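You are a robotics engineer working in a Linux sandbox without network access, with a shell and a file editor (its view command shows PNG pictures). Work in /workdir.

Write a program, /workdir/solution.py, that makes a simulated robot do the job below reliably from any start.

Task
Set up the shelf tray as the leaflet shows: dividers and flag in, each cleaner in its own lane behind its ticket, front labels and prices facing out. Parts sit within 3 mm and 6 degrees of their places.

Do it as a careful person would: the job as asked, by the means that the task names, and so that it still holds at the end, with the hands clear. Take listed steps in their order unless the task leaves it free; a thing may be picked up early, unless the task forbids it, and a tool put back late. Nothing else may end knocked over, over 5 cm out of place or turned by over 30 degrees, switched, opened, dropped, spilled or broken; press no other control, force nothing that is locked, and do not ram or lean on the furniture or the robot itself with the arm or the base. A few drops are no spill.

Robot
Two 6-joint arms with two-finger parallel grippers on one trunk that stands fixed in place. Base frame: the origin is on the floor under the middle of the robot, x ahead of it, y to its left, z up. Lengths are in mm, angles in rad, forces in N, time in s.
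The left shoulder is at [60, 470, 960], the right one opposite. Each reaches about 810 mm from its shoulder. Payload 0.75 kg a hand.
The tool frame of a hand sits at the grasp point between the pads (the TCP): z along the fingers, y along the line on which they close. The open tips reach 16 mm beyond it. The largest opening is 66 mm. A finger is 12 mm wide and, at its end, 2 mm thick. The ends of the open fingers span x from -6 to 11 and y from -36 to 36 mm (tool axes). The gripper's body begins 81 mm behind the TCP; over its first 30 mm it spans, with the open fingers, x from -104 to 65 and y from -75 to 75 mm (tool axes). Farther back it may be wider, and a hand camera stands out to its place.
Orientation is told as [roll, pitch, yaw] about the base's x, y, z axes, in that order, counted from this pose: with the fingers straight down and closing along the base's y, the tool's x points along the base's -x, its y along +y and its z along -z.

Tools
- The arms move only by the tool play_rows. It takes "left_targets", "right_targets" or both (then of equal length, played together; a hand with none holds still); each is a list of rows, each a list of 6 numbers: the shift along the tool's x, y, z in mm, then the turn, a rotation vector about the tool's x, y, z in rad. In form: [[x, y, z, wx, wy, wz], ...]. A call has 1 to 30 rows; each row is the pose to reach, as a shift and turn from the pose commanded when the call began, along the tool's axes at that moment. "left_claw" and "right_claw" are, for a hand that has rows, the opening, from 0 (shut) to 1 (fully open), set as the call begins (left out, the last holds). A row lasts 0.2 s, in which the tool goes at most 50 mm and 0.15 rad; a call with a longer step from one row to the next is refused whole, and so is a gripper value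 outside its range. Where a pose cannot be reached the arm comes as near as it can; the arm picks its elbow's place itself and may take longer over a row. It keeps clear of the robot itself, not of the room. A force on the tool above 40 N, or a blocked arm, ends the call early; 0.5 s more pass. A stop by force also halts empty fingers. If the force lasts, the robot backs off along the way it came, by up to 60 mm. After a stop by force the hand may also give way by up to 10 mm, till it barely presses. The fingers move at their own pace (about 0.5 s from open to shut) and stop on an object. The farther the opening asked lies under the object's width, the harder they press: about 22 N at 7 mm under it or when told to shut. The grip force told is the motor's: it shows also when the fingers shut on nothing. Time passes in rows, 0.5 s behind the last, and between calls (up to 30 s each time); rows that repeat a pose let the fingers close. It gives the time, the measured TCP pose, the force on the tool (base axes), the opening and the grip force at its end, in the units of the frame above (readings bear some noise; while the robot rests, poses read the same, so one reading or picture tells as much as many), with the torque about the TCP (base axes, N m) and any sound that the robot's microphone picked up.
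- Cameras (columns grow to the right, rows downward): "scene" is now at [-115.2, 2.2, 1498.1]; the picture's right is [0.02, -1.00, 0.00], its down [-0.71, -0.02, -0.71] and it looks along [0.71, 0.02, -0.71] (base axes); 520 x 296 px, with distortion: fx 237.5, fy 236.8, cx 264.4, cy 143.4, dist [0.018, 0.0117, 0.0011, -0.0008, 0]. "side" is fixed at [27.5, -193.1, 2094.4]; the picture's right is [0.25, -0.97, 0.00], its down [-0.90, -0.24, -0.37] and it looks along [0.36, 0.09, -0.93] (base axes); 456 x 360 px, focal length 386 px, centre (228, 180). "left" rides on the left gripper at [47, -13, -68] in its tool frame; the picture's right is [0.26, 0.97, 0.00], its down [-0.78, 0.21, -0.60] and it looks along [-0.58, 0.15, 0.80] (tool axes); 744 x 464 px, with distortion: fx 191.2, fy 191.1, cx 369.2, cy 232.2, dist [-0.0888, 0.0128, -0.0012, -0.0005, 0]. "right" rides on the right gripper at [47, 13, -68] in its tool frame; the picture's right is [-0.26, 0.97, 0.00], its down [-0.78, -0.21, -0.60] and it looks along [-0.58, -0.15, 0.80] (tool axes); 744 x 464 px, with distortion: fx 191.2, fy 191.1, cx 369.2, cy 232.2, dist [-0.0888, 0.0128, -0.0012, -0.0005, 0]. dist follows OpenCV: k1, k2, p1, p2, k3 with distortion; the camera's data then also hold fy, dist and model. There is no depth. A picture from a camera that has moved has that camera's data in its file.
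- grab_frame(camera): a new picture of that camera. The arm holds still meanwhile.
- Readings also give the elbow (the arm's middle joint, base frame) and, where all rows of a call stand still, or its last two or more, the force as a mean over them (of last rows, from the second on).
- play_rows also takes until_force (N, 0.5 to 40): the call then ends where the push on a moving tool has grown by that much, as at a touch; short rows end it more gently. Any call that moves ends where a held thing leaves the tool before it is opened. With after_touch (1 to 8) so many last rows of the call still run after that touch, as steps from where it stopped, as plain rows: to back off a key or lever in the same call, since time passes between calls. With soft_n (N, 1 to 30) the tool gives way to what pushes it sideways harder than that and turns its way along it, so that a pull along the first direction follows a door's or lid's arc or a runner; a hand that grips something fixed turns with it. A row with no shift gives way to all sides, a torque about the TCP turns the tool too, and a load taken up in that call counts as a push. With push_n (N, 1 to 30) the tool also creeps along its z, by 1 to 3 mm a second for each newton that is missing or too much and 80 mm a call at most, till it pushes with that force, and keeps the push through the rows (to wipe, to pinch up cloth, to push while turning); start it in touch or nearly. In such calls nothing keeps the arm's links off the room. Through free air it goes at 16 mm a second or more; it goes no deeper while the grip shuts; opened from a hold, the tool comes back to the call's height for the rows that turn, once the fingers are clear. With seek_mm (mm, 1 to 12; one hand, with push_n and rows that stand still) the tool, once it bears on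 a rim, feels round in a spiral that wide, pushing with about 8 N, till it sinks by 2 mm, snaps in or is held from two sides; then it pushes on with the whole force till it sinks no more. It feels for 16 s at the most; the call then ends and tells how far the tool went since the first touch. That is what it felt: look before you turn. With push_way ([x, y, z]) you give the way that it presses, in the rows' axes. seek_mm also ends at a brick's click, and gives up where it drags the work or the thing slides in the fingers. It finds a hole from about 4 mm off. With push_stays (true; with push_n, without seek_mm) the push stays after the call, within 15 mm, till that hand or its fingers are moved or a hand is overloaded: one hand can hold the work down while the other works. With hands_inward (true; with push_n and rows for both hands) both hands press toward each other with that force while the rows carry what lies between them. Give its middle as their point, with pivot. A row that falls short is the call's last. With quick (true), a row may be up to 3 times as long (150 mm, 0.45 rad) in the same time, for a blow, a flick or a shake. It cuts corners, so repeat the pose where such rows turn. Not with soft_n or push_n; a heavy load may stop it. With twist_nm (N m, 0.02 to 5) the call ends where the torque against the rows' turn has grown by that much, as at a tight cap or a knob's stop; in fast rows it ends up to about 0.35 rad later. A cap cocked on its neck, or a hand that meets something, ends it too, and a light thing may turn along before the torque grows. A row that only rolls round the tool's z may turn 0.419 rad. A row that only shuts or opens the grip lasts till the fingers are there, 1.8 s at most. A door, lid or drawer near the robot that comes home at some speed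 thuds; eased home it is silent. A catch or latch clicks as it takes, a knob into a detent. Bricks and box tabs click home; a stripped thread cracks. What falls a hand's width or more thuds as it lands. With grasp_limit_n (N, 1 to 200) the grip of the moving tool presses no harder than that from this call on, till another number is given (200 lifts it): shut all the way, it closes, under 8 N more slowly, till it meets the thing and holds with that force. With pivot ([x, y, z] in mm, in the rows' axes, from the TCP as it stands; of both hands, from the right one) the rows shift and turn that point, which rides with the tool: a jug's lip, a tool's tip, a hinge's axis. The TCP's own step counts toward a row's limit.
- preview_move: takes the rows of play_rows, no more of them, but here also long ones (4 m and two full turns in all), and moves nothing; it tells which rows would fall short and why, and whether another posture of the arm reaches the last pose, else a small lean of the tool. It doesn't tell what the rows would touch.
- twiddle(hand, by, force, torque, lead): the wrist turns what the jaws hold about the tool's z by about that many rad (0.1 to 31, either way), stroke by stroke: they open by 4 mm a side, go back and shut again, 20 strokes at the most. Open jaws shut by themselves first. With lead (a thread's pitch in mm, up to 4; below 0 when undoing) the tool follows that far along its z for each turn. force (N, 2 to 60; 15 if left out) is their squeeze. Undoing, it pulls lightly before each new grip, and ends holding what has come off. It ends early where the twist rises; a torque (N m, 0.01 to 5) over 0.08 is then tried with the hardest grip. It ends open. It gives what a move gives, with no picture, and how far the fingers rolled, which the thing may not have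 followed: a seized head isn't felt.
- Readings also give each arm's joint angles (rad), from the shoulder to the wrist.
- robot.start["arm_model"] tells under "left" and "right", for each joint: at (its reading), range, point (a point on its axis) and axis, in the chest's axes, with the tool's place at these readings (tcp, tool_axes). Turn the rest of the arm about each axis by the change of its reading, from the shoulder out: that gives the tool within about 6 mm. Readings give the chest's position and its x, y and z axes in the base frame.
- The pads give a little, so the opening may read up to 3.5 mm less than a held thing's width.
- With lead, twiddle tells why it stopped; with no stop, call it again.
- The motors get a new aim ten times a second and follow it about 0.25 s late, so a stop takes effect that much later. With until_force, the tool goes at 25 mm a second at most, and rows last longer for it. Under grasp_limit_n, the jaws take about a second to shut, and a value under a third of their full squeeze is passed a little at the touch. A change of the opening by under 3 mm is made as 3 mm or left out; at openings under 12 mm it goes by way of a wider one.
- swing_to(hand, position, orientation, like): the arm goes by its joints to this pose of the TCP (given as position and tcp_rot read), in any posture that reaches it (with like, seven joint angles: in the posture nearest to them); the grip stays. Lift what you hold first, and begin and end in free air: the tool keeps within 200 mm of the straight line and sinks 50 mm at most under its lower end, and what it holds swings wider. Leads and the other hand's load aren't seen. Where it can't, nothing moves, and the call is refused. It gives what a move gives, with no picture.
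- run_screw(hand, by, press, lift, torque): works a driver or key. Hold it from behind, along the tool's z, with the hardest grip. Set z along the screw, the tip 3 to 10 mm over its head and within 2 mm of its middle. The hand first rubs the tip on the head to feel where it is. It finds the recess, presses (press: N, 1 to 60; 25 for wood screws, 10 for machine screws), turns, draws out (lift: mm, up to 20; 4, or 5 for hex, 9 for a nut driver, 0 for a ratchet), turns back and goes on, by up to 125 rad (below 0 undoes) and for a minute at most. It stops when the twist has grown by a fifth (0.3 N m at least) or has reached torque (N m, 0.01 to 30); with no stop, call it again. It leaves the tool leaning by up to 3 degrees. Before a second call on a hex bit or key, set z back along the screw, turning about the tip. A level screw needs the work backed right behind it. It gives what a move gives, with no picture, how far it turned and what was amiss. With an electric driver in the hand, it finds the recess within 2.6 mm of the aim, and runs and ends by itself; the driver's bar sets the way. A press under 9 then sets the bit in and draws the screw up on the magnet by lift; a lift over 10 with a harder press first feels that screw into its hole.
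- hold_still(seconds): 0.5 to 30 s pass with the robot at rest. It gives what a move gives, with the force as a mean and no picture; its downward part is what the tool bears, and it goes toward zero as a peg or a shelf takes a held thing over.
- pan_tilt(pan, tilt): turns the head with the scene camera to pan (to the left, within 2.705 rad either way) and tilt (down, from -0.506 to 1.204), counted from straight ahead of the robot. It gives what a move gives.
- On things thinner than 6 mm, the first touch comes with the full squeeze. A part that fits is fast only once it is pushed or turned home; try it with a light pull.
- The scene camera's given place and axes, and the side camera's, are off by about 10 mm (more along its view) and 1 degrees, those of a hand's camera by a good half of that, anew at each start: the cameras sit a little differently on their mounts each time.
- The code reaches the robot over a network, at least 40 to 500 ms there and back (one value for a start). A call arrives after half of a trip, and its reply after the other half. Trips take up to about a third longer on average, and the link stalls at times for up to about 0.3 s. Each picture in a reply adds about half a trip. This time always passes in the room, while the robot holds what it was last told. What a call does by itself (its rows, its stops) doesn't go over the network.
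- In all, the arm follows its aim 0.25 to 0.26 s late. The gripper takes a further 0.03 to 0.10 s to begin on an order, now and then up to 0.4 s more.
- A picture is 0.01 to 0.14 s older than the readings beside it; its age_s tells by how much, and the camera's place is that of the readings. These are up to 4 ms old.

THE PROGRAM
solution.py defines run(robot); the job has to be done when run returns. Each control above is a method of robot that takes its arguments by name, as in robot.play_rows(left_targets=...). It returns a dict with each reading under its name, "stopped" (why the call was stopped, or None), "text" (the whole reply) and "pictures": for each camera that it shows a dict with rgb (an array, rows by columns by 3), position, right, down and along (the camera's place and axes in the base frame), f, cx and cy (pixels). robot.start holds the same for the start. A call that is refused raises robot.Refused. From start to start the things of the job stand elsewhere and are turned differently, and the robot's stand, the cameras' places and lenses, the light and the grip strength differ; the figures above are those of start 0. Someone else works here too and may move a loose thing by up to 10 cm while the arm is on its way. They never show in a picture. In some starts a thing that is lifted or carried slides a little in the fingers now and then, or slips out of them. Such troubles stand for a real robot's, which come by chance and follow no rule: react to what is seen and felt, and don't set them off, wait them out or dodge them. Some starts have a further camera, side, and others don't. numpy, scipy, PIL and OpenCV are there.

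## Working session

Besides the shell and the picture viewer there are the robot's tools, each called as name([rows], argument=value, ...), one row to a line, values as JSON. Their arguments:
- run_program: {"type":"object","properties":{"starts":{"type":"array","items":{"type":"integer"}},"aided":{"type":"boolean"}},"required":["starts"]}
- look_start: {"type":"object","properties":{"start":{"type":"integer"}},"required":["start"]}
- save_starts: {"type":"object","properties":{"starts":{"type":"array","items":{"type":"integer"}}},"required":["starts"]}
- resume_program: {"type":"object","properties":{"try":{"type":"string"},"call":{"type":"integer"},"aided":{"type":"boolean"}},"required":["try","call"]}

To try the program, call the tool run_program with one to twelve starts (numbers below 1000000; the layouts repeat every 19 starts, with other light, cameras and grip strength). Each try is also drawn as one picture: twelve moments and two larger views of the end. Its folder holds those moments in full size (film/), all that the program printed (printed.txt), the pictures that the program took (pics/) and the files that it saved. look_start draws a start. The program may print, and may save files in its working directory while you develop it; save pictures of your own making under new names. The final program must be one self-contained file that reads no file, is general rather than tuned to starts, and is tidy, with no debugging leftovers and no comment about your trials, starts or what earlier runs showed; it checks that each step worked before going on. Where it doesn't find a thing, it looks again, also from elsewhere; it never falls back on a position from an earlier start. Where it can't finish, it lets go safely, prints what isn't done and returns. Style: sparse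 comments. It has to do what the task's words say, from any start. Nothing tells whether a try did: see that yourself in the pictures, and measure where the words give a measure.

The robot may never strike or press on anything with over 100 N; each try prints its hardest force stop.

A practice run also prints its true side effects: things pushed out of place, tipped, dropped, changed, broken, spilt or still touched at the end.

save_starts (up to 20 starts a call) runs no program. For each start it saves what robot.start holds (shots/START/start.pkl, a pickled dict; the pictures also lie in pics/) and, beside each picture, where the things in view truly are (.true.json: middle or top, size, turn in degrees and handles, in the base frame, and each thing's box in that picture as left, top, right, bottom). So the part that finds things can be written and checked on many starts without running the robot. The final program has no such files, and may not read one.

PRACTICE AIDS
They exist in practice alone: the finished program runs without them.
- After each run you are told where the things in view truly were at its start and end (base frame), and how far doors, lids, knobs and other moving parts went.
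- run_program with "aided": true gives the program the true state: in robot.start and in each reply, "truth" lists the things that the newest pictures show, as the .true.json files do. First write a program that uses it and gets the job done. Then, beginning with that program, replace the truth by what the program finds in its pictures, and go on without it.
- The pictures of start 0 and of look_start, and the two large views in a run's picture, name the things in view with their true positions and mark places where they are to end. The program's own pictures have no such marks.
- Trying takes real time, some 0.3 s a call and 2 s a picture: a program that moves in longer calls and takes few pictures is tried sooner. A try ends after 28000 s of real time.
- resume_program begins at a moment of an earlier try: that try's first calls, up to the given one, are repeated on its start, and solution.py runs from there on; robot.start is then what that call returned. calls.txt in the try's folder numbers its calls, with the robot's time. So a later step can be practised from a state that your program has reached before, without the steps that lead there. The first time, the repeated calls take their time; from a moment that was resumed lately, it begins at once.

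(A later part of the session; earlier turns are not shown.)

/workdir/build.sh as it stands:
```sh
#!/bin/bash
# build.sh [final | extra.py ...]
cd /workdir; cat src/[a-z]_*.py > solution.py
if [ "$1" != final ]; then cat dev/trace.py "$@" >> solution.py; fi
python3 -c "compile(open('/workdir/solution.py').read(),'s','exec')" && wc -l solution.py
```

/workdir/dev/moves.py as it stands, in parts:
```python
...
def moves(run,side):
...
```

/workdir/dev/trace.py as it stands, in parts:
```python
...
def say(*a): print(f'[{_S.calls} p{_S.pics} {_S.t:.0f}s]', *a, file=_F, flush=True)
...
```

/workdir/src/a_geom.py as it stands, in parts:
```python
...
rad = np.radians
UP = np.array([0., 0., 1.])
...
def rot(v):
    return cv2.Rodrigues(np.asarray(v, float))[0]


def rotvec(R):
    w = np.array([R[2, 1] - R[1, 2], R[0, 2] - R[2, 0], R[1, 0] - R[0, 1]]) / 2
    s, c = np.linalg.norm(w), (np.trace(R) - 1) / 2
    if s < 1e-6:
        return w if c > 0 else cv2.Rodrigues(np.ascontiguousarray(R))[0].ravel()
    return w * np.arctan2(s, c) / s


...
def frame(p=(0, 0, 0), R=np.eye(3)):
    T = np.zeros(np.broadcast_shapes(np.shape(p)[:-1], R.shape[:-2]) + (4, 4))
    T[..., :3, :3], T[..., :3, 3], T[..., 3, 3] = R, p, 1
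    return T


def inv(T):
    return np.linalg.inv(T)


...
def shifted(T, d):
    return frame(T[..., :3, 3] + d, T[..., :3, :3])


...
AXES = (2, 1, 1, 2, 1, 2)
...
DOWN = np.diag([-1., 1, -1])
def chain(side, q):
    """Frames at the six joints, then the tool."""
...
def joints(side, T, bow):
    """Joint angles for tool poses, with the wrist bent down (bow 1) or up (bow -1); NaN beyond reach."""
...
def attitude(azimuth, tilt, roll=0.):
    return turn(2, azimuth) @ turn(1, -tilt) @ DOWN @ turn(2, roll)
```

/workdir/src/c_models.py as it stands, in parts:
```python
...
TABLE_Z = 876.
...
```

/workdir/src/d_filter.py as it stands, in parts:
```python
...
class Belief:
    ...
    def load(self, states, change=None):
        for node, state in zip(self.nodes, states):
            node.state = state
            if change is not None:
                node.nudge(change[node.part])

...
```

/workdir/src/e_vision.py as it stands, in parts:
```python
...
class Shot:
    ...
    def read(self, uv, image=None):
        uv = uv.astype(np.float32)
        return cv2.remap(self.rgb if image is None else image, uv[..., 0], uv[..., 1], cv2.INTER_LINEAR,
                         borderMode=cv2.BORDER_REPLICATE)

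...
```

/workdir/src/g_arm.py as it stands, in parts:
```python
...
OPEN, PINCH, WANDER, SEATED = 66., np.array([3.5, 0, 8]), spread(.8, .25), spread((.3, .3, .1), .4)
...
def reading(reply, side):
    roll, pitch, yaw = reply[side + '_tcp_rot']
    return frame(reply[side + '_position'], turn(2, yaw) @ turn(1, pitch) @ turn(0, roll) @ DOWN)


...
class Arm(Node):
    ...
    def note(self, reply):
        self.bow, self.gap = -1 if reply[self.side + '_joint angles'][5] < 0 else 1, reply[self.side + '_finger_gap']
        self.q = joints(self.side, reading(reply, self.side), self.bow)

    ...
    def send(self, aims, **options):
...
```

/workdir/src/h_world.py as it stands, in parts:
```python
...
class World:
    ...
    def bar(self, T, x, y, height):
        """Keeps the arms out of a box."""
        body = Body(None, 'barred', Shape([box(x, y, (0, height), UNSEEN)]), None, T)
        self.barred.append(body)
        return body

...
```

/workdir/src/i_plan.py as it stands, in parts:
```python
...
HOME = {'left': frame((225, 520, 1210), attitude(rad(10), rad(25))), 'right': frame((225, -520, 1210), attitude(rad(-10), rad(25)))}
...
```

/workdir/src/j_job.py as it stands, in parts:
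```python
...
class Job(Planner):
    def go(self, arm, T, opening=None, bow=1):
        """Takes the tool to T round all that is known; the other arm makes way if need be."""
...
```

```bash
cd /workdir && export OMP_NUM_THREADS=1 && cat > tmp/tau.py <<'E'
src=open('/workdir/dev/moves.py').read().split("if __name__")[0]; exec(src)
f=lambda v:' '.join(f'{x:6.2f}' for x in v)
run,side='009_start5','left'
L=pickle.load(open(f'/workdir/runs/{run}/log.pkl','rb')); T0=reading(L['start'],side)
E=frame((280.2,66.72,1103.55),rot([-0.0051,-0.0002,-0.0049])@DOWN)@inv(T0)
for m in moves(run,side)[8:62]:
    fr=chain(side,m['q']); p=fr[-1][:3,3]; F=np.array(m['r'][side+'_wrist_force']); Mo=np.array(m['r'][side+'_moment'])
    tau=np.array([T[:3,ax]@(Mo+np.cross(p-T[:3,3],F)/1000) for T,ax in zip(fr,AXES)])
    C=E@chain(side,m['A'][-1])[-1]; lag=np.degrees(joints(side,C,1)-m['q'])
    print(f"{m['n']:3d}{'w' if m['a'] is None else ' '} dq",f(np.degrees(m['q']-m['q0'])),'| lag',f(lag),'| tau',f(tau),'| e',f(C[:3,3]-p),f(np.degrees(rotvec(C[:3,:3]@fr[-1][:3,:3].T))))
E
python3 tmp/tau.py
```

```text
 16w dq   0.06  -0.05   0.01  -0.06  -0.07   0.05 | lag   0.36  -0.03  -0.71  -0.38   0.42   0.51 | tau  -0.03   0.34   0.14  -0.05  -0.25  -0.03 | e  -1.06  -0.75   3.70   0.13  -0.38  -0.37
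 18w dq   0.03   0.01  -0.05  -0.01   0.04   0.02 | lag   0.33  -0.04  -0.66  -0.36   0.38   0.50 | tau  -0.11   0.43   0.34  -0.12  -0.19  -0.05 | e  -0.96  -0.75   3.50   0.13  -0.38  -0.37
 20w dq   0.04  -0.06  -0.01  -0.05  -0.04   0.02 | lag   0.29   0.02  -0.65  -0.32   0.42   0.48 | tau  -0.06   0.21   0.14  -0.04  -0.08   0.01 | e  -0.86  -0.65   3.20   0.11  -0.27  -0.37
 22w dq   0.06   0.03  -0.13  -0.03   0.11   0.03 | lag   0.23  -0.00  -0.53  -0.29   0.31   0.44 | tau  -0.07   0.06   0.12  -0.07   0.05  -0.01 | e  -0.66  -0.65   2.70   0.11  -0.27  -0.37
 23  dq -62.92  46.29   2.30  18.75 -38.18 -48.92 | lag   0.21  -0.28  -0.81  -0.05   0.51   0.19 | tau   0.13   0.84   2.55  -0.13   1.23   0.00 | e   2.28   0.32   6.46  -0.30  -0.47   0.13
 25  dq   4.53   0.13   2.09  -1.79  -1.36   2.53 | lag   0.13  -0.30  -0.02  -0.37  -0.07   0.19 | tau  -0.25  -0.84  -1.01   0.00  -0.18  -0.01 | e   0.02  -0.19   2.20  -0.45  -0.16   0.05
 26  dq  -0.44   1.18   2.57   0.47  -3.64  -1.37 | lag  -0.11  -0.28   0.03  -0.03  -0.48  -0.00 | tau   0.14  -1.25  -0.96   0.08   0.04  -0.01 | e   0.82  -1.66   2.24  -0.42  -0.60  -0.16
 27  dq   0.41   0.85   0.96  -0.57  -2.28   0.27 | lag   0.19  -0.38   0.35  -0.17  -0.54   0.59 | tau  -0.14  -0.94  -0.68   0.04   0.07   0.03 | e   0.35   0.68   1.16  -0.29  -0.41  -0.38
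 29  dq  -0.02   0.02   1.18   0.48  -1.26   0.33 | lag  -0.24  -0.26  -0.01   0.15  -0.09  -0.28 | tau   0.13  -1.02  -1.28   0.04  -0.26  -0.05 | e  -0.20  -1.47   2.08  -0.14  -0.37  -0.04
 30  dq  -0.14  -0.01   0.06   0.28  -0.04  -0.42 | lag  -0.10  -0.24  -0.07  -0.13  -0.05   0.14 | tau  -0.14  -0.98  -0.60  -0.13  -0.01  -0.05 | e  -0.00  -1.27   2.18  -0.25  -0.25  -0.19
 31  dq   0.04  -0.43  -1.09  -0.43   1.77   0.54 | lag  -0.11  -1.51  -0.61   0.12   0.09  -0.02 | tau  -0.13   1.92   0.71  -0.11  -0.51  -0.02 | e   2.38  -1.88  14.51  -0.93  -1.80  -0.12
 32  dq   0.01  -2.48  -5.34  -0.68   7.93   1.33 | lag  -0.17  -1.55  -0.84   0.16   0.17  -0.05 | tau  -0.02   1.49   0.91  -0.05  -0.20   0.00 | e   1.56  -1.70  16.26  -1.01  -2.00  -0.13
 33  dq -22.45  36.24 -58.20   4.96  25.81 -23.99 | lag  -0.09  -1.25   0.12  -0.09  -0.40  -0.32 | tau  -0.48  -1.58  -2.48   0.13  -1.78   0.02 | e  -0.95  -0.79  11.79  -1.34  -0.85   0.11
 36  dq  -0.56  -0.03   5.04  -0.41  -3.83  -0.86 | lag  -0.31  -1.95  -0.58  -0.06   0.15  -0.03 | tau  -0.67  -0.81  -3.46   0.12  -3.15   0.02 | e  -2.31  -2.30  22.51  -1.97  -1.36  -0.25
 37  dq   0.15  -0.86   0.81   0.14  -0.67   0.03 | lag   0.03  -1.91  -0.55   0.14  -0.03  -0.07 | tau  -0.96  -0.46  -3.09  -0.02  -2.95   0.03 | e   0.96  -0.06  22.15  -1.93  -1.59   0.10
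 40  dq   0.01  -0.13   0.90  -0.03  -1.25  -0.04 | lag   0.02  -0.74  -0.58  -0.13   0.25  -0.23 | tau  -0.36  -1.17  -1.81   0.09  -1.14   0.01 | e   0.22  -0.60  10.40  -1.00  -0.53   0.29
 41  dq   0.01   0.09  -0.06  -0.10   0.76  -0.33 | lag   0.02  -0.76  -0.45   0.04   0.19  -0.07 | tau   0.36   0.02   0.46   0.04   0.40   0.03 | e   0.55  -0.15  10.00  -0.82  -0.64   0.13
 42  dq   0.01   0.00  -0.64  -0.02   0.10   0.70 | lag   0.01  -1.40   0.40   0.26  -0.79  -0.09 | tau   0.12   0.70   0.75  -0.12   0.40  -0.00 | e   1.20  -0.14  12.18  -1.28  -1.27  -0.07
 43  dq  -0.24  -0.03   0.86   0.44  -0.82  -1.01 | lag   0.00  -1.94   0.48  -0.05  -0.80   0.08 | tau  -0.47  -0.99  -2.55   0.01  -2.01   0.01 | e   0.10  -0.47  16.79  -1.80  -1.30  -0.26
 44  dq   0.21  -0.06   0.92  -0.48  -0.86   0.51 | lag   0.05  -1.82  -0.29  -0.15  -0.02   0.14 | tau  -0.34  -0.50  -2.90   0.18  -2.60  -0.01 | e   0.14  -0.23  19.58  -1.76  -1.15  -0.10
 45  dq   0.01   0.02   0.09   0.08   0.12  -0.25 | lag   0.06  -1.13  -0.17   0.15  -0.29  -0.05 | tau  -0.06   0.75   1.58  -0.23   1.10  -0.01 | e   1.50  -0.31  12.40  -1.19  -1.06   0.05
 46  dq   0.02  -0.04   0.70   0.08  -0.99  -0.25 | lag   0.04  -1.14   0.30   0.10  -0.43  -0.05 | tau  -0.11  -0.86  -1.69   0.09  -1.13  -0.02 | e   0.65   0.24   9.84  -0.96  -0.83  -0.01
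 47  dq  -0.01  -0.06   4.38   0.30  -4.35  -0.79 | lag  -0.03  -0.48  -0.42  -0.05   0.16  -0.09 | tau  -0.44  -4.02  -3.94   0.15  -1.54   0.03 | e   0.33  -1.12   7.11  -0.66  -0.41   0.10
 50  dq  -0.03  -0.02   0.02   0.11  -0.05  -0.05 | lag   0.00  -0.46  -0.44  -0.15   0.21  -0.04 | tau   0.41   0.73   1.68  -0.06   1.16   0.02 | e   0.23  -1.02   6.91  -0.66  -0.30   0.10
 51  dq  -0.00   0.00  -2.80  -0.25   3.51   0.77 | lag   0.05  -2.13  -0.72  -0.01  -0.02  -0.04 | tau  -0.46   2.37   1.19  -0.26  -0.18   0.05 | e   1.49  -1.29  25.25  -2.32  -1.70   0.08
 52  dq   0.00  -0.06  -7.43  -0.16   6.71   1.56 | lag   0.06  -0.47  -0.50   0.00  -0.10  -0.14 | tau   0.66   1.69   3.39  -0.02   2.64   0.02 | e   1.29  -0.66   7.61  -0.89  -0.64   0.17
 55  dq  27.24 -48.31  53.36 -53.94 -27.16 114.57 | lag   0.19  -1.27  -0.16  -0.35  -0.01  -0.04 | tau   0.59   0.25  -1.94  -0.29  -1.27   0.05 | e  -2.95   2.06  10.97  -0.96  -1.11   0.20
 56w dq  -0.01  -0.08   0.10   0.05  -0.10  -0.10 | lag   0.20  -1.20  -0.26  -0.40   0.09   0.06 | tau   0.28   0.51  -1.37  -0.25  -0.98  -0.02 | e  -2.85   1.86  11.07  -0.96  -1.12   0.09
 58w dq   0.03  -0.03   0.03  -0.01   0.02   0.02 | lag   0.17  -1.16  -0.30  -0.39   0.07   0.03 | tau   0.89   0.46  -1.32  -0.02  -1.06   0.04 | e  -2.75   1.66  11.07  -0.96  -1.12   0.09
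 62w dq  -0.04  -0.10   0.07   0.12  -0.12  -0.18 | lag   0.21  -1.02  -0.39  -0.52   0.18   0.23 | tau   0.27   0.28  -1.22  -0.21  -0.82   0.02 | e  -2.45   1.36  10.77  -0.97  -1.08  -0.07
 63w dq   0.06   0.00   0.01  -0.12   0.05   0.11 | lag   0.15  -1.02  -0.39  -0.39   0.13   0.12 | tau   0.28   0.29  -1.28  -0.21  -0.90   0.04 | e  -2.45   1.26  10.67  -0.90  -1.10  -0.03
 66w dq  -0.04  -0.08   0.06   0.10  -0.11  -0.09 | lag   0.20  -0.90  -0.46  -0.50   0.22   0.23 | tau   0.23   0.72  -0.43   0.02  -0.55   0.03 | e  -2.15   1.06  10.37  -0.92  -1.03  -0.11
 70w dq   0.04   0.08  -0.09  -0.07   0.10   0.13 | lag   0.15  -0.96  -0.38  -0.44   0.09   0.11 | tau   0.24   0.41  -0.61  -0.03  -0.55   0.04 | e  -2.25   1.06  10.27  -0.92  -1.03  -0.00
 73w dq   0.02  -0.08   0.10  -0.11  -0.10   0.05 | lag   0.12  -0.88  -0.48  -0.33   0.19   0.06 | tau   0.35   0.20  -0.59  -0.00  -0.48   0.01 | e  -2.15   0.96  10.07  -0.81  -1.00  -0.06
 77w dq  -0.07  -0.09   0.05   0.12  -0.11  -0.12 | lag   0.18  -0.77  -0.50  -0.46   0.26   0.22 | tau  -0.02   0.38  -0.28  -0.04  -0.29   0.05 | e  -1.85   0.86   9.57  -0.83  -0.93  -0.15
 80w dq   0.05  -0.03   0.07  -0.18  -0.02   0.18 | lag   0.12  -0.73  -0.54  -0.29   0.24   0.06 | tau   0.06   0.14  -0.34  -0.05  -0.24   0.00 | e  -1.75   0.76   9.27  -0.72  -0.90  -0.09
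 88w dq  -0.03  -0.06   0.04   0.09  -0.11  -0.08 | lag   0.16  -0.66  -0.54  -0.41   0.31   0.19 | tau   0.48   0.15  -0.16   0.14  -0.23   0.02 | e  -1.65   0.66   8.87  -0.74  -0.83  -0.18
 89  dq   1.19  10.58   6.00  47.85   1.25 -85.07 | lag   0.02   0.06  -1.13  -0.03   0.51   0.11 | tau  -0.28   0.78   2.43  -0.15   1.11   0.06 | e   3.31  -1.38   5.86  -0.22  -0.51  -0.03
 91  dq   0.08   1.06   1.20   0.04  -2.67   0.33 | lag   0.17  -0.01  -0.35  -0.10   0.23   0.24 | tau  -0.16  -1.27  -1.40  -0.00  -0.23  -0.01 | e   1.20   0.53   1.92  -0.07  -0.09  -0.00
 92  dq   0.38   1.29   2.68   0.11  -3.32  -0.32 | lag  -0.07  -0.05  -0.34   0.19   0.21  -0.02 | tau  -0.07  -0.91  -0.50  -0.03   0.12  -0.01 | e   1.04  -0.38   2.17   0.09  -0.24  -0.10
 93  dq  -0.43   0.54   1.11   0.44  -1.51  -0.34 | lag  -0.18   0.11  -0.20   0.05  -0.26  -0.10 | tau   0.06  -1.40  -1.35   0.03  -0.14  -0.04 | e   1.30  -1.93   0.57  -0.14  -0.33  -0.14
 95  dq   0.15   0.73   0.39  -0.04  -1.18  -0.22 | lag   0.06  -0.17  -0.00  -0.17  -0.33  -0.09 | tau   0.07  -1.11  -0.96   0.13  -0.00   0.03 | e   1.00  -0.61   1.46  -0.39  -0.39   0.17
 96  dq   0.05  -0.07   0.02  -0.02   0.04   0.07 | lag   0.08  -1.57   0.18   0.14  -0.46  -0.16 | tau   0.11   0.46  -1.50   0.08  -1.28  -0.02 | e   1.19   0.38  10.45  -0.72  -1.72   0.12
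 97  dq   0.00  -0.46   0.49   0.04  -0.59  -0.02 | lag   0.08  -1.10  -0.31   0.10   0.13  -0.13 | tau  -0.22  -0.43  -2.49   0.07  -1.28  -0.01 | e   1.69   0.18   9.45  -0.49  -1.20   0.19
 98  dq   0.05  -0.80  -0.61  -0.18   1.37   0.18 | lag   0.06  -1.37  -0.91  -0.12   0.28   0.09 | tau   0.05   1.85   0.86  -0.00  -0.35   0.01 | e   3.55  -1.43  14.64  -0.90  -1.78   0.05
 99  dq   0.00  -2.66  -5.67  -0.60   8.41   1.26 | lag  -0.06  -1.34  -0.86  -0.04   0.07  -0.14 | tau  -0.23   1.48   0.79  -0.11  -0.28   0.03 | e   2.24  -1.57  14.51  -0.96  -1.92   0.09
100  dq -28.66  39.60 -61.67   6.58  27.06 -30.56 | lag   0.09  -1.59   0.49   0.08  -0.84  -0.07 | tau  -0.82  -0.94  -2.44  -0.12  -2.10  -0.01 | e   0.97   0.55  13.42  -1.48  -1.23  -0.03
103  dq   0.01  -0.09   4.77  -0.49  -3.72  -0.39 | lag   0.11  -1.82  -0.74  -0.08   0.14   0.27 | tau  -0.09   2.21   1.14  -0.12  -0.13   0.03 | e   1.01  -0.08  22.18  -1.92  -1.39  -0.13
104  dq   0.00  -0.27   0.33  -0.01  -0.49   0.27 | lag   0.14  -1.95  -0.75  -0.22   0.21   0.26 | tau  -0.41   0.74  -0.86  -0.06  -1.43   0.03 | e   0.69   0.12  23.30  -2.05  -1.32  -0.09
107  dq  -0.00   0.05  -0.24  -0.21   0.38  -0.33 | lag   0.18  -0.87   0.13  -0.18  -0.65   0.14 | tau   0.05   0.83   1.87  -0.09   1.50  -0.03 | e   1.67  -0.43   8.10  -1.17  -0.69  -0.10
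108  dq   0.10  -0.17   1.49   0.09  -1.70   0.03 | lag   0.13  -2.11  -0.35   0.07   0.09   0.26 | tau  -0.75  -1.04  -3.61  -0.04  -3.08  -0.00 | e   1.07   1.18  22.86  -1.78  -1.48  -0.10
109  dq  -0.09  -0.11  -0.61   0.01   1.05   0.06 | lag  -0.05  -2.04  -0.99  -0.27   0.36   0.03 | tau  -0.15   2.07   0.79  -0.12  -0.45   0.02 | e  -0.73  -1.35  25.46  -2.30  -1.38  -0.02
110  dq   0.09  -0.03   0.24  -0.28  -0.22  -0.04 | lag   0.09  -0.75  -0.27  -0.06  -0.30  -0.04 | tau   0.29   1.05   2.25  -0.08   1.74   0.00 | e   1.46  -0.79   9.12  -1.10  -0.74   0.07
111  dq  -0.07   0.05   0.24   0.45  -0.67  -0.22 | lag  -0.07  -0.72  -0.42   0.06   0.07   0.10 | tau   0.42  -0.87  -1.39   0.23  -0.87   0.01 | e   0.10  -0.96   9.55  -0.79  -0.69  -0.15
```

```bash
cd /workdir && cat > tmp/exp1.py <<'E'
def _run(robot):
    job = Job(robot)
    job.bar(frame((0, 0, TABLE_Z)), (250, 800), (-800, 800), 170)
    for arm in job.arms:
        T = chain(arm.side, arm.q)[-1]; M = T[:3, :3] @ DOWN
        r = robot.swing_to(hand=arm.side, position=T[:3, 3].tolist(), orientation=list(robot.start[arm.side + '_tcp_rot']))
        say(r['text']); arm.aim = arm.q; arm.note(r)
        job.go(arm, HOME[arm.side], OPEN)
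    a = job.left
    f = lambda v: ' '.join(f'{x:6.2f}' for x in np.degrees(v))
    for T in (frame((431, 43, 1000), attitude(0, rad(15))), frame((400, 300, 1090), attitude(0, rad(15)))):
        job.barred = []; job.bar(frame((0, 0, TABLE_Z)), (250, 800), (-800, 800), 60); job.bar(frame((0, 0, TABLE_Z)), (250, 800), (250, 800), 170)
        job.go(a, T)
        def mv(d, rows=3, note=''):
            q0, a0 = a.q, a.aim
            a.send(np.array([a0 + rad(np.array(d)) * min(1, (k + 1) / max(1, rows - 1)) for k in range(rows)]))
            say(f(a.aim - a0), '| dq', f(a.q - q0), '| lag', f(a.aim - a.q), rows)
        for k in range(4): mv([0] * 6)
        for j, s in ((1, -1), (1, 1), (2, 1), (2, -1), (4, 1), (4, -1)):
            say('joint', j, s)
            for k in range(7): mv(np.eye(6)[j] * s * .3)
        say('radial')
        for s in (1, -1):
            for k in range(7): mv(np.array([0, -.25, .5, 0, -.25, 0]) * s)
        job.go(a, shifted(T, 120 * UP - (60, -60, 0)))
E
./build.sh tmp/exp1.py
```

```text
1770 solution.py
```

run_program(starts=[5], aided=true)

```text
start 5: the program ran to its end; ended at 184 s after 128 calls; force stops 0; side effects: none; picture: runs/010_start5/film.png
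truly, at the start (base frame, mm): shelf tray middle [435.0, 37.0, 904.0], turned -88.0 degrees; lane divider middle [435.0, 362.0, 916.0], turned -92.0 degrees; lane divider middle [433.0, 322.0, 916.0], turned -92.0 degrees; lane divider middle [432.0, 282.0, 916.0], turned -92.0 degrees; teal price ticket middle [427.0, 419.0, 909.0], turned -92.0 degrees; yellow price ticket middle [384.0, 491.0, 909.0], turned -92.0 degrees; purple price ticket middle [382.0, 420.0, 909.0], turned -92.0 degrees; green price ticket middle [429.0, 490.0, 909.0], turned -92.0 degrees; offer flag middle [489.0, 478.0, 1001.0], turned -92.0 degrees; small bathroom cleaner bottle middle [412.0, -214.0, 969.0], turned -85.0 degrees; small floor cleaner jug middle [410.0, -308.0, 973.0], turned -96.0 degrees; small bleach bottle middle [408.0, -399.0, 956.0], turned -21.0 degrees; small toilet cleaner bottle middle [407.0, -475.0, 959.0], turned -115.0 degrees; small toilet cleaner bottle middle [498.0, -220.0, 959.0], turned 81.0 degrees; small bleach bottle middle [496.0, -305.0, 956.0], turned -131.0 degrees; small bathroom cleaner bottle middle [494.0, -376.0, 969.0], turned -11.0 degrees
truly, at the end (base frame, mm): shelf tray middle [435.0, 37.0, 904.0], turned -88.0 degrees; lane divider middle [435.0, 362.0, 916.0], turned -92.0 degrees; lane divider middle [433.0, 322.0, 916.0], turned -92.0 degrees; lane divider middle [432.0, 282.0, 916.0], turned -92.0 degrees; teal price ticket middle [427.0, 419.0, 909.0], turned -92.0 degrees; yellow price ticket middle [384.0, 491.0, 909.0], turned -92.0 degrees; purple price ticket middle [382.0, 420.0, 909.0], turned -92.0 degrees; green price ticket middle [429.0, 490.0, 909.0], turned -92.0 degrees; offer flag middle [489.0, 478.0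, 1001.0], turned -92.0 degrees; small bathroom cleaner bottle middle [412.0, -214.0, 969.0], turned -85.0 degrees; small floor cleaner jug middle [410.0, -308.0, 973.0], turned -96.0 degrees; small bleach bottle middle [408.0, -399.0, 956.0], turned -21.0 degrees; small toilet cleaner bottle middle [407.0, -475.0, 959.0], turned -115.0 degrees; small toilet cleaner bottle middle [498.0, -220.0, 959.0], turned 81.0 degrees; small bleach bottle middle [496.0, -305.0, 956.0], turned -131.0 degrees; small bathroom cleaner bottle middle [494.0, -376.0, 969.0], turned -11.0 degrees
```

```bash
cd /workdir && cut -c1-200 runs/010_start5/trace.txt | sed 's/^\[[^]]*\]//'
```

```text
 time_s: 2.1
left_position: [281.6, 65.6, 1091.9]
left_tcp_rot: [0.019, 0.01, -0.003]
left_wrist_force: [-1.7, 2.3, 0.0]
left_moment: [-0.11, -0.03, -0.01]
left_finger_gap: 66.0
left_gripper_force: 0.0
left_joint angles: [1.07, 0.421, 0.0, 0.873, 0.0, 1.871, 1.065]
left_elbow: [144.9, 315.0, 1208.9]
right_position: [301.2, -741.9, 1086.5]
right_tcp_rot: [0.023, 0.021, -0.001]
right_wrist_force: [-2.6, 1.9, -1.6]
right_moment: [-0.19, -0.11, 0.0]
right_finger_gap: 66.0
right_gripper_force: 0.0
right_joint angles: [-0.845, 0.038, 0.0, 1.436, 0.0, 1.698, -0.843]
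right_elbow: [106.9, -523.0, 1258.2]
chest position: [0.0, 0.2, 960.1]
chest axes: [[1.0, 0.0, 0.0], [0.0, 1.0, 0.0], [0.0, 0.0, 1.0]]
head pan, tilt: [-0.04, 0.726]
   go left [ 225.  520. 1210.] az10 t25u ok [ 1.6 -1.4  1.7  0.3  0.3  0.4] bow 1
 time_s: 7.7
left_position: [224.6, 518.5, 1207.7]
left_tcp_rot: [-0.002, -0.431, 0.167]
left_wrist_force: [1.3, -0.5, 3.6]
left_moment: [-0.03, 0.11, -0.03]
left_finger_gap: 66.0
left_gripper_force: 0.1
left_joint angles: [-0.401, -0.744, 0.0, 1.721, 0.101, 1.744, -0.195]
left_elbow: [-87.0, 408.0, 1220.8]
right_position: [301.3, -742.2, 1084.8]
right_tcp_rot: [0.026, 0.024, -0.002]
right_wrist_force: [-0.4, 0.2, 1.4]
right_moment: [-0.04, -0.01, -0.01]
right_finger_gap: 66.0
right_gripper_force: 0.1
right_joint angles: [-0.845, 0.042, 0.0, 1.438, -0.002, 1.698, -0.843]
right_elbow: [108.0, -523.8, 1257.0]
chest position: [0.0, 0.2, 960.1]
chest axes: [[1.0, 0.0, 0.0], [0.0, 1.0, 0.0], [0.0, 0.0, 1.0]]
head pan, tilt: [-0.04, 0.726]
   go right [ 225. -520. 1210.] az-10 t25u ok [ 2.   1.6  1.5 -0.5  0.3  0.1] bow 1
   go left [ 431.   43. 1000.] az0 t15u ok [-0.   1.9 10.  -0.9  0.5 -0.5] bow 1
   0.00   0.00   0.00   0.00   0.00   0.00 | dq   0.03  -0.07   0.11  -0.08  -0.15   0.08 | lag  -0.33  -0.11  -1.17   0.43  -0.06  -0.22 3
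   0.00   0.00   0.00   0.00   0.00   0.00 | dq  -0.00   0.08  -0.16   0.00   0.08   0.01 | lag  -0.33  -0.19  -1.01   0.43  -0.14  -0.24 3
   0.00   0.00   0.00   0.00   0.00   0.00 | dq   0.00   0.05  -0.09  -0.00   0.04   0.01 | lag  -0.33  -0.24  -0.92   0.43  -0.18  -0.25 3
   0.00   0.00   0.00   0.00   0.00   0.00 | dq  -0.00   0.08  -0.14   0.00   0.06   0.01 | lag  -0.32  -0.31  -0.79   0.43  -0.24  -0.25 3
 joint 1 -1
   0.00  -0.30   0.00   0.00   0.00   0.00 | dq  -0.03  -0.06   0.00   0.32  -0.37  -0.09 | lag  -0.30  -0.55  -0.79   0.11   0.13  -0.17 3
   0.00  -0.30   0.00   0.00   0.00   0.00 | dq  -0.19  -0.12   0.26   0.05  -0.07  -0.10 | lag  -0.11  -0.73  -1.05   0.06   0.20  -0.07 3
   0.00  -0.30   0.00   0.00   0.00   0.00 | dq   0.00   0.12  -0.31  -0.09   0.07  -0.06 | lag  -0.11  -1.15  -0.74   0.15   0.13  -0.00 3
   0.00  -0.30   0.00   0.00   0.00   0.00 | dq  -0.01  -0.00  -0.09  -0.02   0.25   0.01 | lag  -0.10  -1.45  -0.65   0.17  -0.12  -0.02 3
   0.00  -0.30   0.00   0.00   0.00   0.00 | dq  -0.03  -0.10  -0.12  -0.09   0.00   0.02 | lag  -0.07  -1.65  -0.53   0.26  -0.13  -0.04 3
   0.00  -0.30   0.00   0.00   0.00   0.00 | dq  -0.05  -0.38   0.87   0.23  -0.75  -0.21 | lag  -0.03  -1.56  -1.39   0.03   0.62   0.18 3
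   0.00  -0.30   0.00   0.00   0.00   0.00 | dq  -0.00   0.08  -0.74  -0.02   0.62   0.03 | lag  -0.02  -1.94  -0.66   0.05  -0.00   0.15 3
 joint 1 1
   0.00   0.30   0.00   0.00   0.00   0.00 | dq  -0.01  -0.05   0.04   0.03  -0.14  -0.01 | lag  -0.01  -1.59  -0.70   0.03   0.14   0.16 3
   0.00   0.30   0.00   0.00   0.00   0.00 | dq   0.01  -0.00  -0.11  -0.00   0.11   0.03 | lag  -0.02  -1.28  -0.59   0.03   0.03   0.13 3
   0.00   0.30   0.00   0.00   0.00   0.00 | dq   0.02  -0.12  -0.58  -0.03   0.45   0.06 | lag  -0.04  -0.87  -0.01   0.07  -0.41   0.07 3
   0.00   0.30   0.00   0.00   0.00   0.00 | dq  -0.02  -0.02   0.45   0.08  -0.52  -0.00 | lag  -0.02  -0.55  -0.46  -0.01   0.10   0.07 3
   0.00   0.30   0.00   0.00   0.00   0.00 | dq   0.01  -0.00   0.08  -0.02   0.08  -0.01 | lag  -0.03  -0.25  -0.54   0.01   0.02   0.08 3
   0.00   0.30   0.00   0.00   0.00   0.00 | dq  -0.01   0.18   0.10  -0.04  -0.13   0.04 | lag  -0.02  -0.13  -0.64   0.05   0.15   0.04 3
   0.00   0.30   0.00   0.00   0.00   0.00 | dq  -0.01   1.25  -0.89   0.04   0.75  -0.02 | lag  -0.01  -1.07   0.25   0.01  -0.60   0.06 3
 joint 2 1
   0.00   0.00   0.30   0.00   0.00   0.00 | dq   0.04  -0.05   0.34  -0.11  -0.25   0.09 | lag  -0.05  -1.02   0.21   0.12  -0.35  -0.03 3
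   0.00   0.00   0.30   0.00   0.00   0.00 | dq  -0.02   0.02   1.30   0.11  -0.59  -0.03 | lag  -0.02  -1.04  -0.79   0.01   0.23  -0.00 3
   0.00   0.00   0.30   0.00   0.00   0.00 | dq  -0.00  -0.08   0.34  -0.02  -0.09  -0.05 | lag  -0.02  -0.96  -0.83   0.03   0.32   0.05 3
   0.00   0.00   0.30   0.00   0.00   0.00 | dq   0.01   0.14   0.01  -0.03   0.19   0.09 | lag  -0.02  -1.11  -0.54   0.06   0.14  -0.04 3
   0.00   0.00   0.30   0.00   0.00   0.00 | dq  -0.01  -0.16   0.04  -0.21   0.32   0.14 | lag  -0.01  -0.95  -0.28   0.26  -0.18  -0.18 3
   0.00   0.00   0.30   0.00   0.00   0.00 | dq   0.01  -0.02   0.58  -0.03  -0.40  -0.04 | lag  -0.02  -0.93  -0.56   0.29   0.22  -0.14 3
   0.00   0.00   0.30   0.00   0.00   0.00 | dq  -0.04   0.07   0.74   0.07  -0.25   0.03 | lag   0.01  -1.00  -0.99   0.22   0.47  -0.16 3
 joint 2 -1
   0.00   0.00  -0.30   0.00   0.00   0.00 | dq   0.05  -0.04  -0.73  -0.08   0.48   0.10 | lag  -0.04  -0.96  -0.56   0.30  -0.01  -0.26 3
   0.00   0.00  -0.30   0.00   0.00   0.00 | dq  -0.03  -0.02  -0.41   0.04   0.29  -0.06 | lag  -0.01  -0.94  -0.45   0.27  -0.30  -0.20 3
   0.00   0.00  -0.30   0.00   0.00   0.00 | dq   0.04  -0.02   0.34  -0.01  -0.62   0.02 | lag  -0.04  -0.92  -1.09   0.28   0.32  -0.22 3
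   0.00   0.00  -0.30   0.00   0.00   0.00 | dq  -0.02  -0.02  -0.76   0.02   0.42   0.03 | lag  -0.02  -0.90  -0.63   0.26  -0.10  -0.25 3
   0.00   0.00  -0.30   0.00   0.00   0.00 | dq  -0.00   0.09  -0.24   0.06  -0.26   0.02 | lag  -0.02  -0.99  -0.69   0.20   0.16  -0.27 3
   0.00   0.00  -0.30   0.00   0.00   0.00 | dq   0.04  -0.11  -0.44  -0.09   0.33   0.04 | lag  -0.06  -0.89  -0.55   0.29  -0.17  -0.31 3
   0.00   0.00  -0.30   0.00   0.00   0.00 | dq  -0.04   0.07  -0.34   0.12  -0.14  -0.10 | lag  -0.02  -0.96  -0.51   0.17  -0.04  -0.20 3
 joint 4 1
   0.00   0.00   0.00   0.00   0.30   0.00 | dq   0.01   0.07  -0.05  -0.03   0.13  -0.16 | lag  -0.03  -1.03  -0.46   0.20   0.14  -0.04 3
   0.00   0.00   0.00   0.00   0.30   0.00 | dq   0.00  -0.19   0.47   0.24   0.05  -0.07 | lag  -0.03  -0.83  -0.93  -0.04   0.39   0.02 3
   0.00   0.00   0.00   0.00   0.30   0.00 | dq  -0.01   0.02   0.19  -0.25   0.31   0.08 | lag  -0.02  -0.86  -1.12   0.21   0.38  -0.06 3
   0.00   0.00   0.00   0.00   0.30   0.00 | dq   0.03   0.04  -0.14  -0.04   0.33   0.06 | lag  -0.05  -0.90  -0.98   0.25   0.35  -0.11 3
   0.00   0.00   0.00   0.00   0.30   0.00 | dq   0.01   0.09  -0.22  -0.02   0.30  -0.02 | lag  -0.06  -0.99  -0.76   0.27   0.35  -0.10 3
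   0.00   0.00   0.00   0.00   0.30   0.00 | dq  -0.00  -0.08   0.29   0.04   0.12  -0.04 | lag  -0.05  -0.91  -1.05   0.23   0.53  -0.05 3
   0.00   0.00   0.00   0.00   0.30   0.00 | dq  -0.04   0.11  -0.05   0.04   0.36   0.18 | lag  -0.02  -1.02  -1.01   0.20   0.47  -0.24 3
 joint 4 -1
   0.00   0.00   0.00   0.00  -0.30   0.00 | dq  -0.01  -0.12  -0.42   0.02   0.19  -0.01 | lag  -0.01  -0.90  -0.59   0.17  -0.02  -0.22 3
   0.00   0.00   0.00   0.00  -0.30   0.00 | dq   0.05  -0.00  -0.17  -0.07   0.08   0.03 | lag  -0.06  -0.89  -0.41   0.24  -0.40  -0.25 3
   0.00   0.00   0.00   0.00  -0.30   0.00 | dq  -0.01   0.09   0.53  -0.04  -0.95  -0.09 | lag  -0.05  -0.98  -0.94   0.28   0.25  -0.16 3
   0.00   0.00   0.00   0.00  -0.30   0.00 | dq  -0.00  -0.18  -0.18   0.03  -0.07  -0.05 | lag  -0.05  -0.81  -0.76   0.25   0.02  -0.11 3
   0.00   0.00   0.00   0.00  -0.30   0.00 | dq  -0.03   0.04   0.54   0.09  -0.84  -0.16 | lag  -0.02  -0.85  -1.30   0.16   0.56   0.05 3
   0.00   0.00   0.00   0.00  -0.30   0.00 | dq  -0.00   0.12  -0.42   0.06   0.18   0.06 | lag  -0.01  -0.96  -0.88   0.10   0.07  -0.01 3
   0.00   0.00   0.00   0.00  -0.30   0.00 | dq   0.02   0.04  -0.23  -0.07   0.09   0.06 | lag  -0.04  -1.00  -0.65   0.17  -0.32  -0.08 3
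 radial
   0.00  -0.25   0.50   0.00  -0.25   0.00 | dq   0.03  -0.07   0.19  -0.07  -0.50   0.00 | lag  -0.06  -1.18  -0.35   0.25  -0.07  -0.08 3
   0.00  -0.25   0.50   0.00  -0.25   0.00 | dq  -0.05  -0.07   0.43   0.07  -0.26  -0.07 | lag  -0.01  -1.36  -0.28   0.18  -0.05  -0.00 3
   0.00  -0.25   0.50   0.00  -0.25   0.00 | dq   0.03   0.10   0.36  -0.05  -0.15  -0.00 | lag  -0.05  -1.71  -0.13   0.23  -0.15  -0.00 3
   0.00  -0.25   0.50   0.00  -0.25   0.00 | dq  -0.02  -0.06   0.56   0.05  -0.34  -0.01 | lag  -0.03  -1.90  -0.19   0.18  -0.07   0.01 3
   0.00  -0.25   0.50   0.00  -0.25   0.00 | dq   0.01  -0.07   0.27  -0.02  -0.03  -0.03 | lag  -0.04  -2.08   0.04   0.20  -0.28   0.04 3
   0.00  -0.25   0.50   0.00  -0.25   0.00 | dq  -0.02  -0.22   0.88   0.03  -0.44   0.07 | lag  -0.03  -2.11  -0.34   0.17  -0.09  -0.03 3
   0.00  -0.25   0.50   0.00  -0.25   0.00 | dq   0.01  -0.02   0.00  -0.00   0.02   0.01 | lag  -0.03  -2.34   0.15   0.18  -0.36  -0.04 3
   0.00   0.25  -0.50   0.00   0.25   0.00 | dq  -0.01  -0.01  -0.03   0.00   0.05   0.00 | lag  -0.02  -2.08  -0.31   0.18  -0.16  -0.04 3
   0.00   0.25  -0.50   0.00   0.25   0.00 | dq   0.00   0.01  -0.07   0.01   0.09  -0.10 | lag  -0.02  -1.83  -0.74   0.16   0.00   0.05 3
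   0.00   0.25  -0.50   0.00   0.25   0.00 | dq   0.00  -0.15   0.15   0.02  -0.16  -0.00 | lag  -0.03  -1.43  -1.39   0.14   0.42   0.06 3
   0.00   0.25  -0.50   0.00   0.25   0.00 | dq  -0.02  -0.02  -0.80   0.03   0.38   0.04 | lag  -0.01  -1.16  -1.09   0.11   0.28   0.02 3
   0.00   0.25  -0.50   0.00   0.25   0.00 | dq   0.03  -0.05  -0.30  -0.00   0.15  -0.01 | lag  -0.03  -0.86  -1.30   0.11   0.38   0.04 3
   0.00   0.25  -0.50   0.00   0.25   0.00 | dq   0.01  -0.01  -0.25  -0.06   0.18  -0.04 | lag  -0.05  -0.60  -1.55   0.17   0.45   0.08 3
   0.00   0.25  -0.50   0.00   0.25   0.00 | dq  -0.03  -0.02  -0.02   0.10  -0.02  -0.03 | lag  -0.02  -0.33  -2.03   0.07   0.72   0.10 3
   go left [ 371.  103. 1120.] az0 t15u ok [ 0.9 -2.4  3.6 -0.8  0.2  0.9] bow 1
   go left [ 400.  300. 1090.] az0 t15u ok [ 1.2  3.1 -3.4  0.8 -0.3 -0.7] bow 1
   0.00   0.00   0.00   0.00   0.00   0.00 | dq   0.01   0.02   0.00  -0.00  -0.02   0.01 | lag  -0.07  -1.28   0.05  -0.05  -0.54  -0.03 3
   0.00   0.00   0.00   0.00   0.00   0.00 | dq  -0.01  -0.02   0.02   0.00  -0.00  -0.01 | lag  -0.07  -1.26   0.03  -0.05  -0.54  -0.02 3
   0.00   0.00   0.00   0.00   0.00   0.00 | dq   0.01  -0.03   0.03  -0.00  -0.00   0.01 | lag  -0.07  -1.24   0.00  -0.05  -0.54  -0.03 3
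   0.00   0.00   0.00   0.00   0.00   0.00 | dq  -0.01  -0.02   0.02   0.00  -0.00  -0.01 | lag  -0.06  -1.22  -0.01  -0.05  -0.54  -0.02 3
 joint 1 -1
   0.00  -0.30   0.00   0.00   0.00   0.00 | dq   0.07  -0.23   0.08  -0.26  -0.14   0.13 | lag  -0.14  -1.29  -0.10   0.21  -0.40  -0.15 3
   0.00  -0.30   0.00   0.00   0.00   0.00 | dq  -0.03  -0.41   0.19   0.08  -0.40  -0.11 | lag  -0.11  -1.18  -0.29   0.13   0.01  -0.04 3
   0.00  -0.30   0.00   0.00   0.00   0.00 | dq   0.03  -0.06   0.04  -0.04   0.07   0.03 | lag  -0.13  -1.42  -0.32   0.17  -0.06  -0.07 3
   0.00  -0.30   0.00   0.00   0.00   0.00 | dq   0.01  -0.49  -0.03   0.00  -0.01  -0.03 | lag  -0.14  -1.23  -0.30   0.17  -0.05  -0.05 3
   0.00  -0.30   0.00   0.00   0.00   0.00 | dq   0.03   0.02  -0.07  -0.07   0.14   0.04 | lag  -0.17  -1.55  -0.23   0.23  -0.19  -0.09 3
   0.00  -0.30   0.00   0.00   0.00   0.00 | dq  -0.05  -0.47  -0.04   0.04  -0.07  -0.03 | lag  -0.12  -1.38  -0.19   0.20  -0.12  -0.06 3
   0.00  -0.30   0.00   0.00   0.00   0.00 | dq  -0.01  -0.09   0.00   0.00   0.09  -0.00 | lag  -0.11  -1.59  -0.19   0.20  -0.21  -0.05 3
 joint 1 1
   0.00   0.30   0.00   0.00   0.00   0.00 | dq  -0.01  -0.06   0.06   0.06  -0.10  -0.02 | lag  -0.10  -1.24  -0.25   0.13  -0.11  -0.04 3
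   0.00   0.30   0.00   0.00   0.00   0.00 | dq   0.02  -0.04   0.13  -0.04  -0.24   0.02 | lag  -0.12  -0.90  -0.38   0.18   0.14  -0.06 3
   0.00   0.30   0.00   0.00   0.00   0.00 | dq  -0.01  -0.02   0.02   0.00  -0.00  -0.01 | lag  -0.11  -0.58  -0.40   0.18   0.14  -0.05 3
   0.00   0.30   0.00   0.00   0.00   0.00 | dq  -0.04   0.10  -0.04   0.11   0.27  -0.12 | lag  -0.07  -0.37  -0.36   0.07  -0.13   0.07 3
   0.00   0.30   0.00   0.00   0.00   0.00 | dq   0.02  -0.01   0.03  -0.00  -0.02   0.01 | lag  -0.09  -0.06  -0.39   0.07  -0.11   0.06 3
   0.00   0.30   0.00   0.00   0.00   0.00 | dq   0.07   0.27   0.16   0.02  -0.21   0.12 | lag  -0.16  -0.03  -0.55   0.05   0.10  -0.06 3
   0.00   0.30   0.00   0.00   0.00   0.00 | dq  -0.13   0.24  -0.07   0.13   0.04  -0.17 | lag  -0.03   0.04  -0.48  -0.08   0.06   0.12 3
 joint 2 1
   0.00   0.00   0.30   0.00   0.00   0.00 | dq  -0.05   0.32   0.08   0.11   0.14  -0.13 | lag   0.02  -0.28  -0.26  -0.19  -0.08   0.24 3
   0.00   0.00   0.30   0.00   0.00   0.00 | dq   0.09   0.02   0.30  -0.17  -0.02   0.18 | lag  -0.07  -0.30  -0.25  -0.01  -0.06   0.06 3
   0.00   0.00   0.30   0.00   0.00   0.00 | dq  -0.13   0.04   0.27   0.21  -0.12  -0.20 | lag   0.06  -0.34  -0.23  -0.22   0.06   0.26 3
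   0.00   0.00   0.30   0.00   0.00   0.00 | dq  -0.02  -0.09   0.15   0.01   0.27  -0.03 | lag   0.08  -0.25  -0.08  -0.23  -0.20   0.30 3
   0.00   0.00   0.30   0.00   0.00   0.00 | dq   0.03   0.01   0.50  -0.00  -0.11   0.07 | lag   0.06  -0.26  -0.28  -0.22  -0.09   0.23 3
   0.00   0.00   0.30   0.00   0.00   0.00 | dq   0.27   0.02   0.40  -0.39  -0.11   0.27 | lag  -0.21  -0.28  -0.38   0.17   0.02  -0.05 3
   0.00   0.00   0.30   0.00   0.00   0.00 | dq  -0.02   0.03   0.04   0.11  -0.01  -0.05 | lag  -0.19  -0.31  -0.12   0.06   0.03   0.00 3
 joint 2 -1
   0.00   0.00  -0.30   0.00   0.00   0.00 | dq  -0.04   0.00  -0.04   0.02   0.19   0.07 | lag  -0.15  -0.32  -0.38   0.04  -0.16  -0.07 3
   0.00   0.00  -0.30   0.00   0.00   0.00 | dq   0.08   0.03  -0.02  -0.13   0.04   0.10 | lag  -0.23  -0.35  -0.66   0.17  -0.20  -0.17 3
   0.00   0.00  -0.30   0.00   0.00   0.00 | dq  -0.10   0.06  -0.43   0.11   0.16  -0.18 | lag  -0.13  -0.41  -0.53   0.06  -0.36   0.01 3
   0.00   0.00  -0.30   0.00   0.00   0.00 | dq  -0.17  -0.04  -0.09   0.19  -0.11  -0.18 | lag   0.04  -0.38  -0.75  -0.13  -0.26   0.19 3
   0.00   0.00  -0.30   0.00   0.00   0.00 | dq   0.01   0.04  -0.40  -0.03   0.00  -0.05 | lag   0.03  -0.42  -0.65  -0.10  -0.26   0.24 3
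   0.00   0.00  -0.30   0.00   0.00   0.00 | dq   0.02  -0.01  -0.30  -0.01  -0.03   0.07 | lag   0.01  -0.41  -0.65  -0.09  -0.23   0.17 3
   0.00   0.00  -0.30   0.00   0.00   0.00 | dq  -0.00   0.08  -0.24   0.12  -0.04   0.00 | lag   0.01  -0.49  -0.71  -0.20  -0.19   0.17 3
 joint 4 1
   0.00   0.00   0.00   0.00   0.30   0.00 | dq   0.02   0.04  -0.10  -0.01   0.06   0.03 | lag  -0.01  -0.53  -0.61  -0.20   0.05   0.15 3
   0.00   0.00   0.00   0.00   0.30   0.00 | dq   0.06  -0.04  -0.12  -0.30   0.38   0.12 | lag  -0.07  -0.50  -0.49   0.10  -0.03   0.03 3
   0.00   0.00   0.00   0.00   0.30   0.00 | dq  -0.03  -0.04   0.03   0.07  -0.08  -0.03 | lag  -0.04  -0.45  -0.52   0.03   0.35   0.06 3
   0.00   0.00   0.00   0.00   0.30   0.00 | dq   0.01   0.01  -0.03   0.04   0.51  -0.00 | lag  -0.05  -0.46  -0.50  -0.00   0.15   0.07 3
   0.00   0.00   0.00   0.00   0.30   0.00 | dq   0.01  -0.01   0.03  -0.14   0.11   0.03 | lag  -0.07  -0.45  -0.52   0.14   0.34   0.03 3
   0.00   0.00   0.00   0.00   0.30   0.00 | dq  -0.03   0.05  -0.03   0.05   0.47  -0.04 | lag  -0.04  -0.50  -0.49   0.09   0.17   0.08 3
   0.00   0.00   0.00   0.00   0.30   0.00 | dq   0.02  -0.04   0.01  -0.00   0.36   0.02 | lag  -0.06  -0.46  -0.50   0.10   0.11   0.05 3
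 joint 4 -1
   0.00   0.00   0.00   0.00  -0.30   0.00 | dq   0.02  -0.01   0.01  -0.00  -0.00   0.02 | lag  -0.07  -0.45  -0.51   0.10  -0.19   0.04 3
   0.00   0.00   0.00   0.00  -0.30   0.00 | dq  -0.04   0.01  -0.00   0.14  -0.39  -0.17 | lag  -0.03  -0.46  -0.51  -0.04  -0.10   0.21 3
   0.00   0.00   0.00   0.00  -0.30   0.00 | dq  -0.01   0.03  -0.05   0.00   0.02  -0.00 | lag  -0.03  -0.49  -0.46  -0.05  -0.42   0.21 3
   0.00   0.00   0.00   0.00  -0.30   0.00 | dq   0.02   0.00  -0.03   0.02  -0.29   0.35 | lag  -0.05  -0.49  -0.44  -0.06  -0.43  -0.14 3
   0.00   0.00   0.00   0.00  -0.30   0.00 | dq  -0.05  -0.02   0.01  -0.07  -0.84  -0.08 | lag   0.00  -0.47  -0.45   0.01   0.11  -0.07 3
   0.00   0.00   0.00   0.00  -0.30   0.00 | dq   0.00   0.00   0.00   0.00   0.00   0.00 | lag   0.00  -0.47  -0.45   0.01  -0.19  -0.07 3
   0.00   0.00   0.00   0.00  -0.30   0.00 | dq   0.01   0.02  -0.04  -0.00   0.02   0.01 | lag  -0.01  -0.48  -0.41   0.01  -0.51  -0.08 3
 radial
   0.00  -0.25   0.50   0.00  -0.25   0.00 | dq  -0.01   0.03  -0.05   0.00   0.02  -0.00 | lag  -0.00  -0.76   0.14   0.01  -0.78  -0.07 3
   0.00  -0.25   0.50   0.00  -0.25   0.00 | dq   0.01  -0.01   0.44   0.02  -0.55  -0.04 | lag  -0.01  -1.00   0.20  -0.01  -0.48  -0.03 3
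   0.00  -0.25   0.50   0.00  -0.25   0.00 | dq   0.01  -0.06   0.61  -0.06  -0.38   0.06 | lag  -0.02  -1.19   0.09   0.05  -0.35  -0.09 3
   0.00  -0.25   0.50   0.00  -0.25   0.00 | dq   0.01  -0.06   0.44   0.02  -0.10   0.01 | lag  -0.03  -1.38   0.15   0.03  -0.50  -0.11 3
   0.00  -0.25   0.50   0.00  -0.25   0.00 | dq   0.02  -0.29   0.64  -0.06  -0.39   0.05 | lag  -0.06  -1.34   0.01   0.09  -0.36  -0.16 3
   0.00  -0.25   0.50   0.00  -0.25   0.00 | dq  -0.04  -0.21   0.59   0.05  -0.36  -0.21 | lag  -0.01  -1.38  -0.08   0.04  -0.25   0.05 3
   0.00  -0.25   0.50   0.00  -0.25   0.00 | dq   0.03  -0.29   0.50  -0.00  -0.21   0.01 | lag  -0.04  -1.34  -0.08   0.04  -0.29   0.04 3
   0.00   0.25  -0.50   0.00   0.25   0.00 | dq   0.00   0.00  -0.02  -0.00   0.02   0.00 | lag  -0.04  -1.09  -0.56   0.04  -0.06   0.04 3
   0.00   0.25  -0.50   0.00   0.25   0.00 | dq  -0.02   0.04  -0.20   0.00   0.16  -0.00 | lag  -0.02  -0.88  -0.86   0.04   0.04   0.05 3
   0.00   0.25  -0.50   0.00   0.25   0.00 | dq  -0.03  -0.02  -0.46   0.07   0.19  -0.09 | lag   0.00  -0.61  -0.90  -0.03   0.10   0.13 3
   0.00   0.25  -0.50   0.00   0.25   0.00 | dq   0.01  -0.00  -0.70  -0.03   0.42   0.04 | lag  -0.00  -0.36  -0.71   0.00  -0.07   0.09 3
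   0.00   0.25  -0.50   0.00   0.25   0.00 | dq  -0.03   0.19  -0.52   0.03   0.28   0.01 | lag   0.03  -0.30  -0.68  -0.03  -0.10   0.08 3
   0.00   0.25  -0.50   0.00   0.25   0.00 | dq   0.10   0.24  -0.59  -0.13   0.27   0.16 | lag  -0.07  -0.29  -0.60   0.11  -0.12  -0.08 3
   0.00   0.25  -0.50   0.00   0.25   0.00 | dq   0.01   0.25  -0.44  -0.01   0.19   0.03 | lag  -0.08  -0.29  -0.66   0.11  -0.06  -0.11 3
   go left [ 340.  360. 1210.] az0 t15u ok [ 0.6 -0.2 -0.8  0.4 -0.4 -0.1] bow 1
 END cpu 2 [('left', array([0., 0., 0., 0., 0., 0.]), array([0., 0., 0.]), array([ 0., -0.,  0.]), array([0.6, 1.1, 0.8, 0.7, 0.5, 0.8])), ('right', array([0., 0., 0., 0., 0., 0.]), array
```

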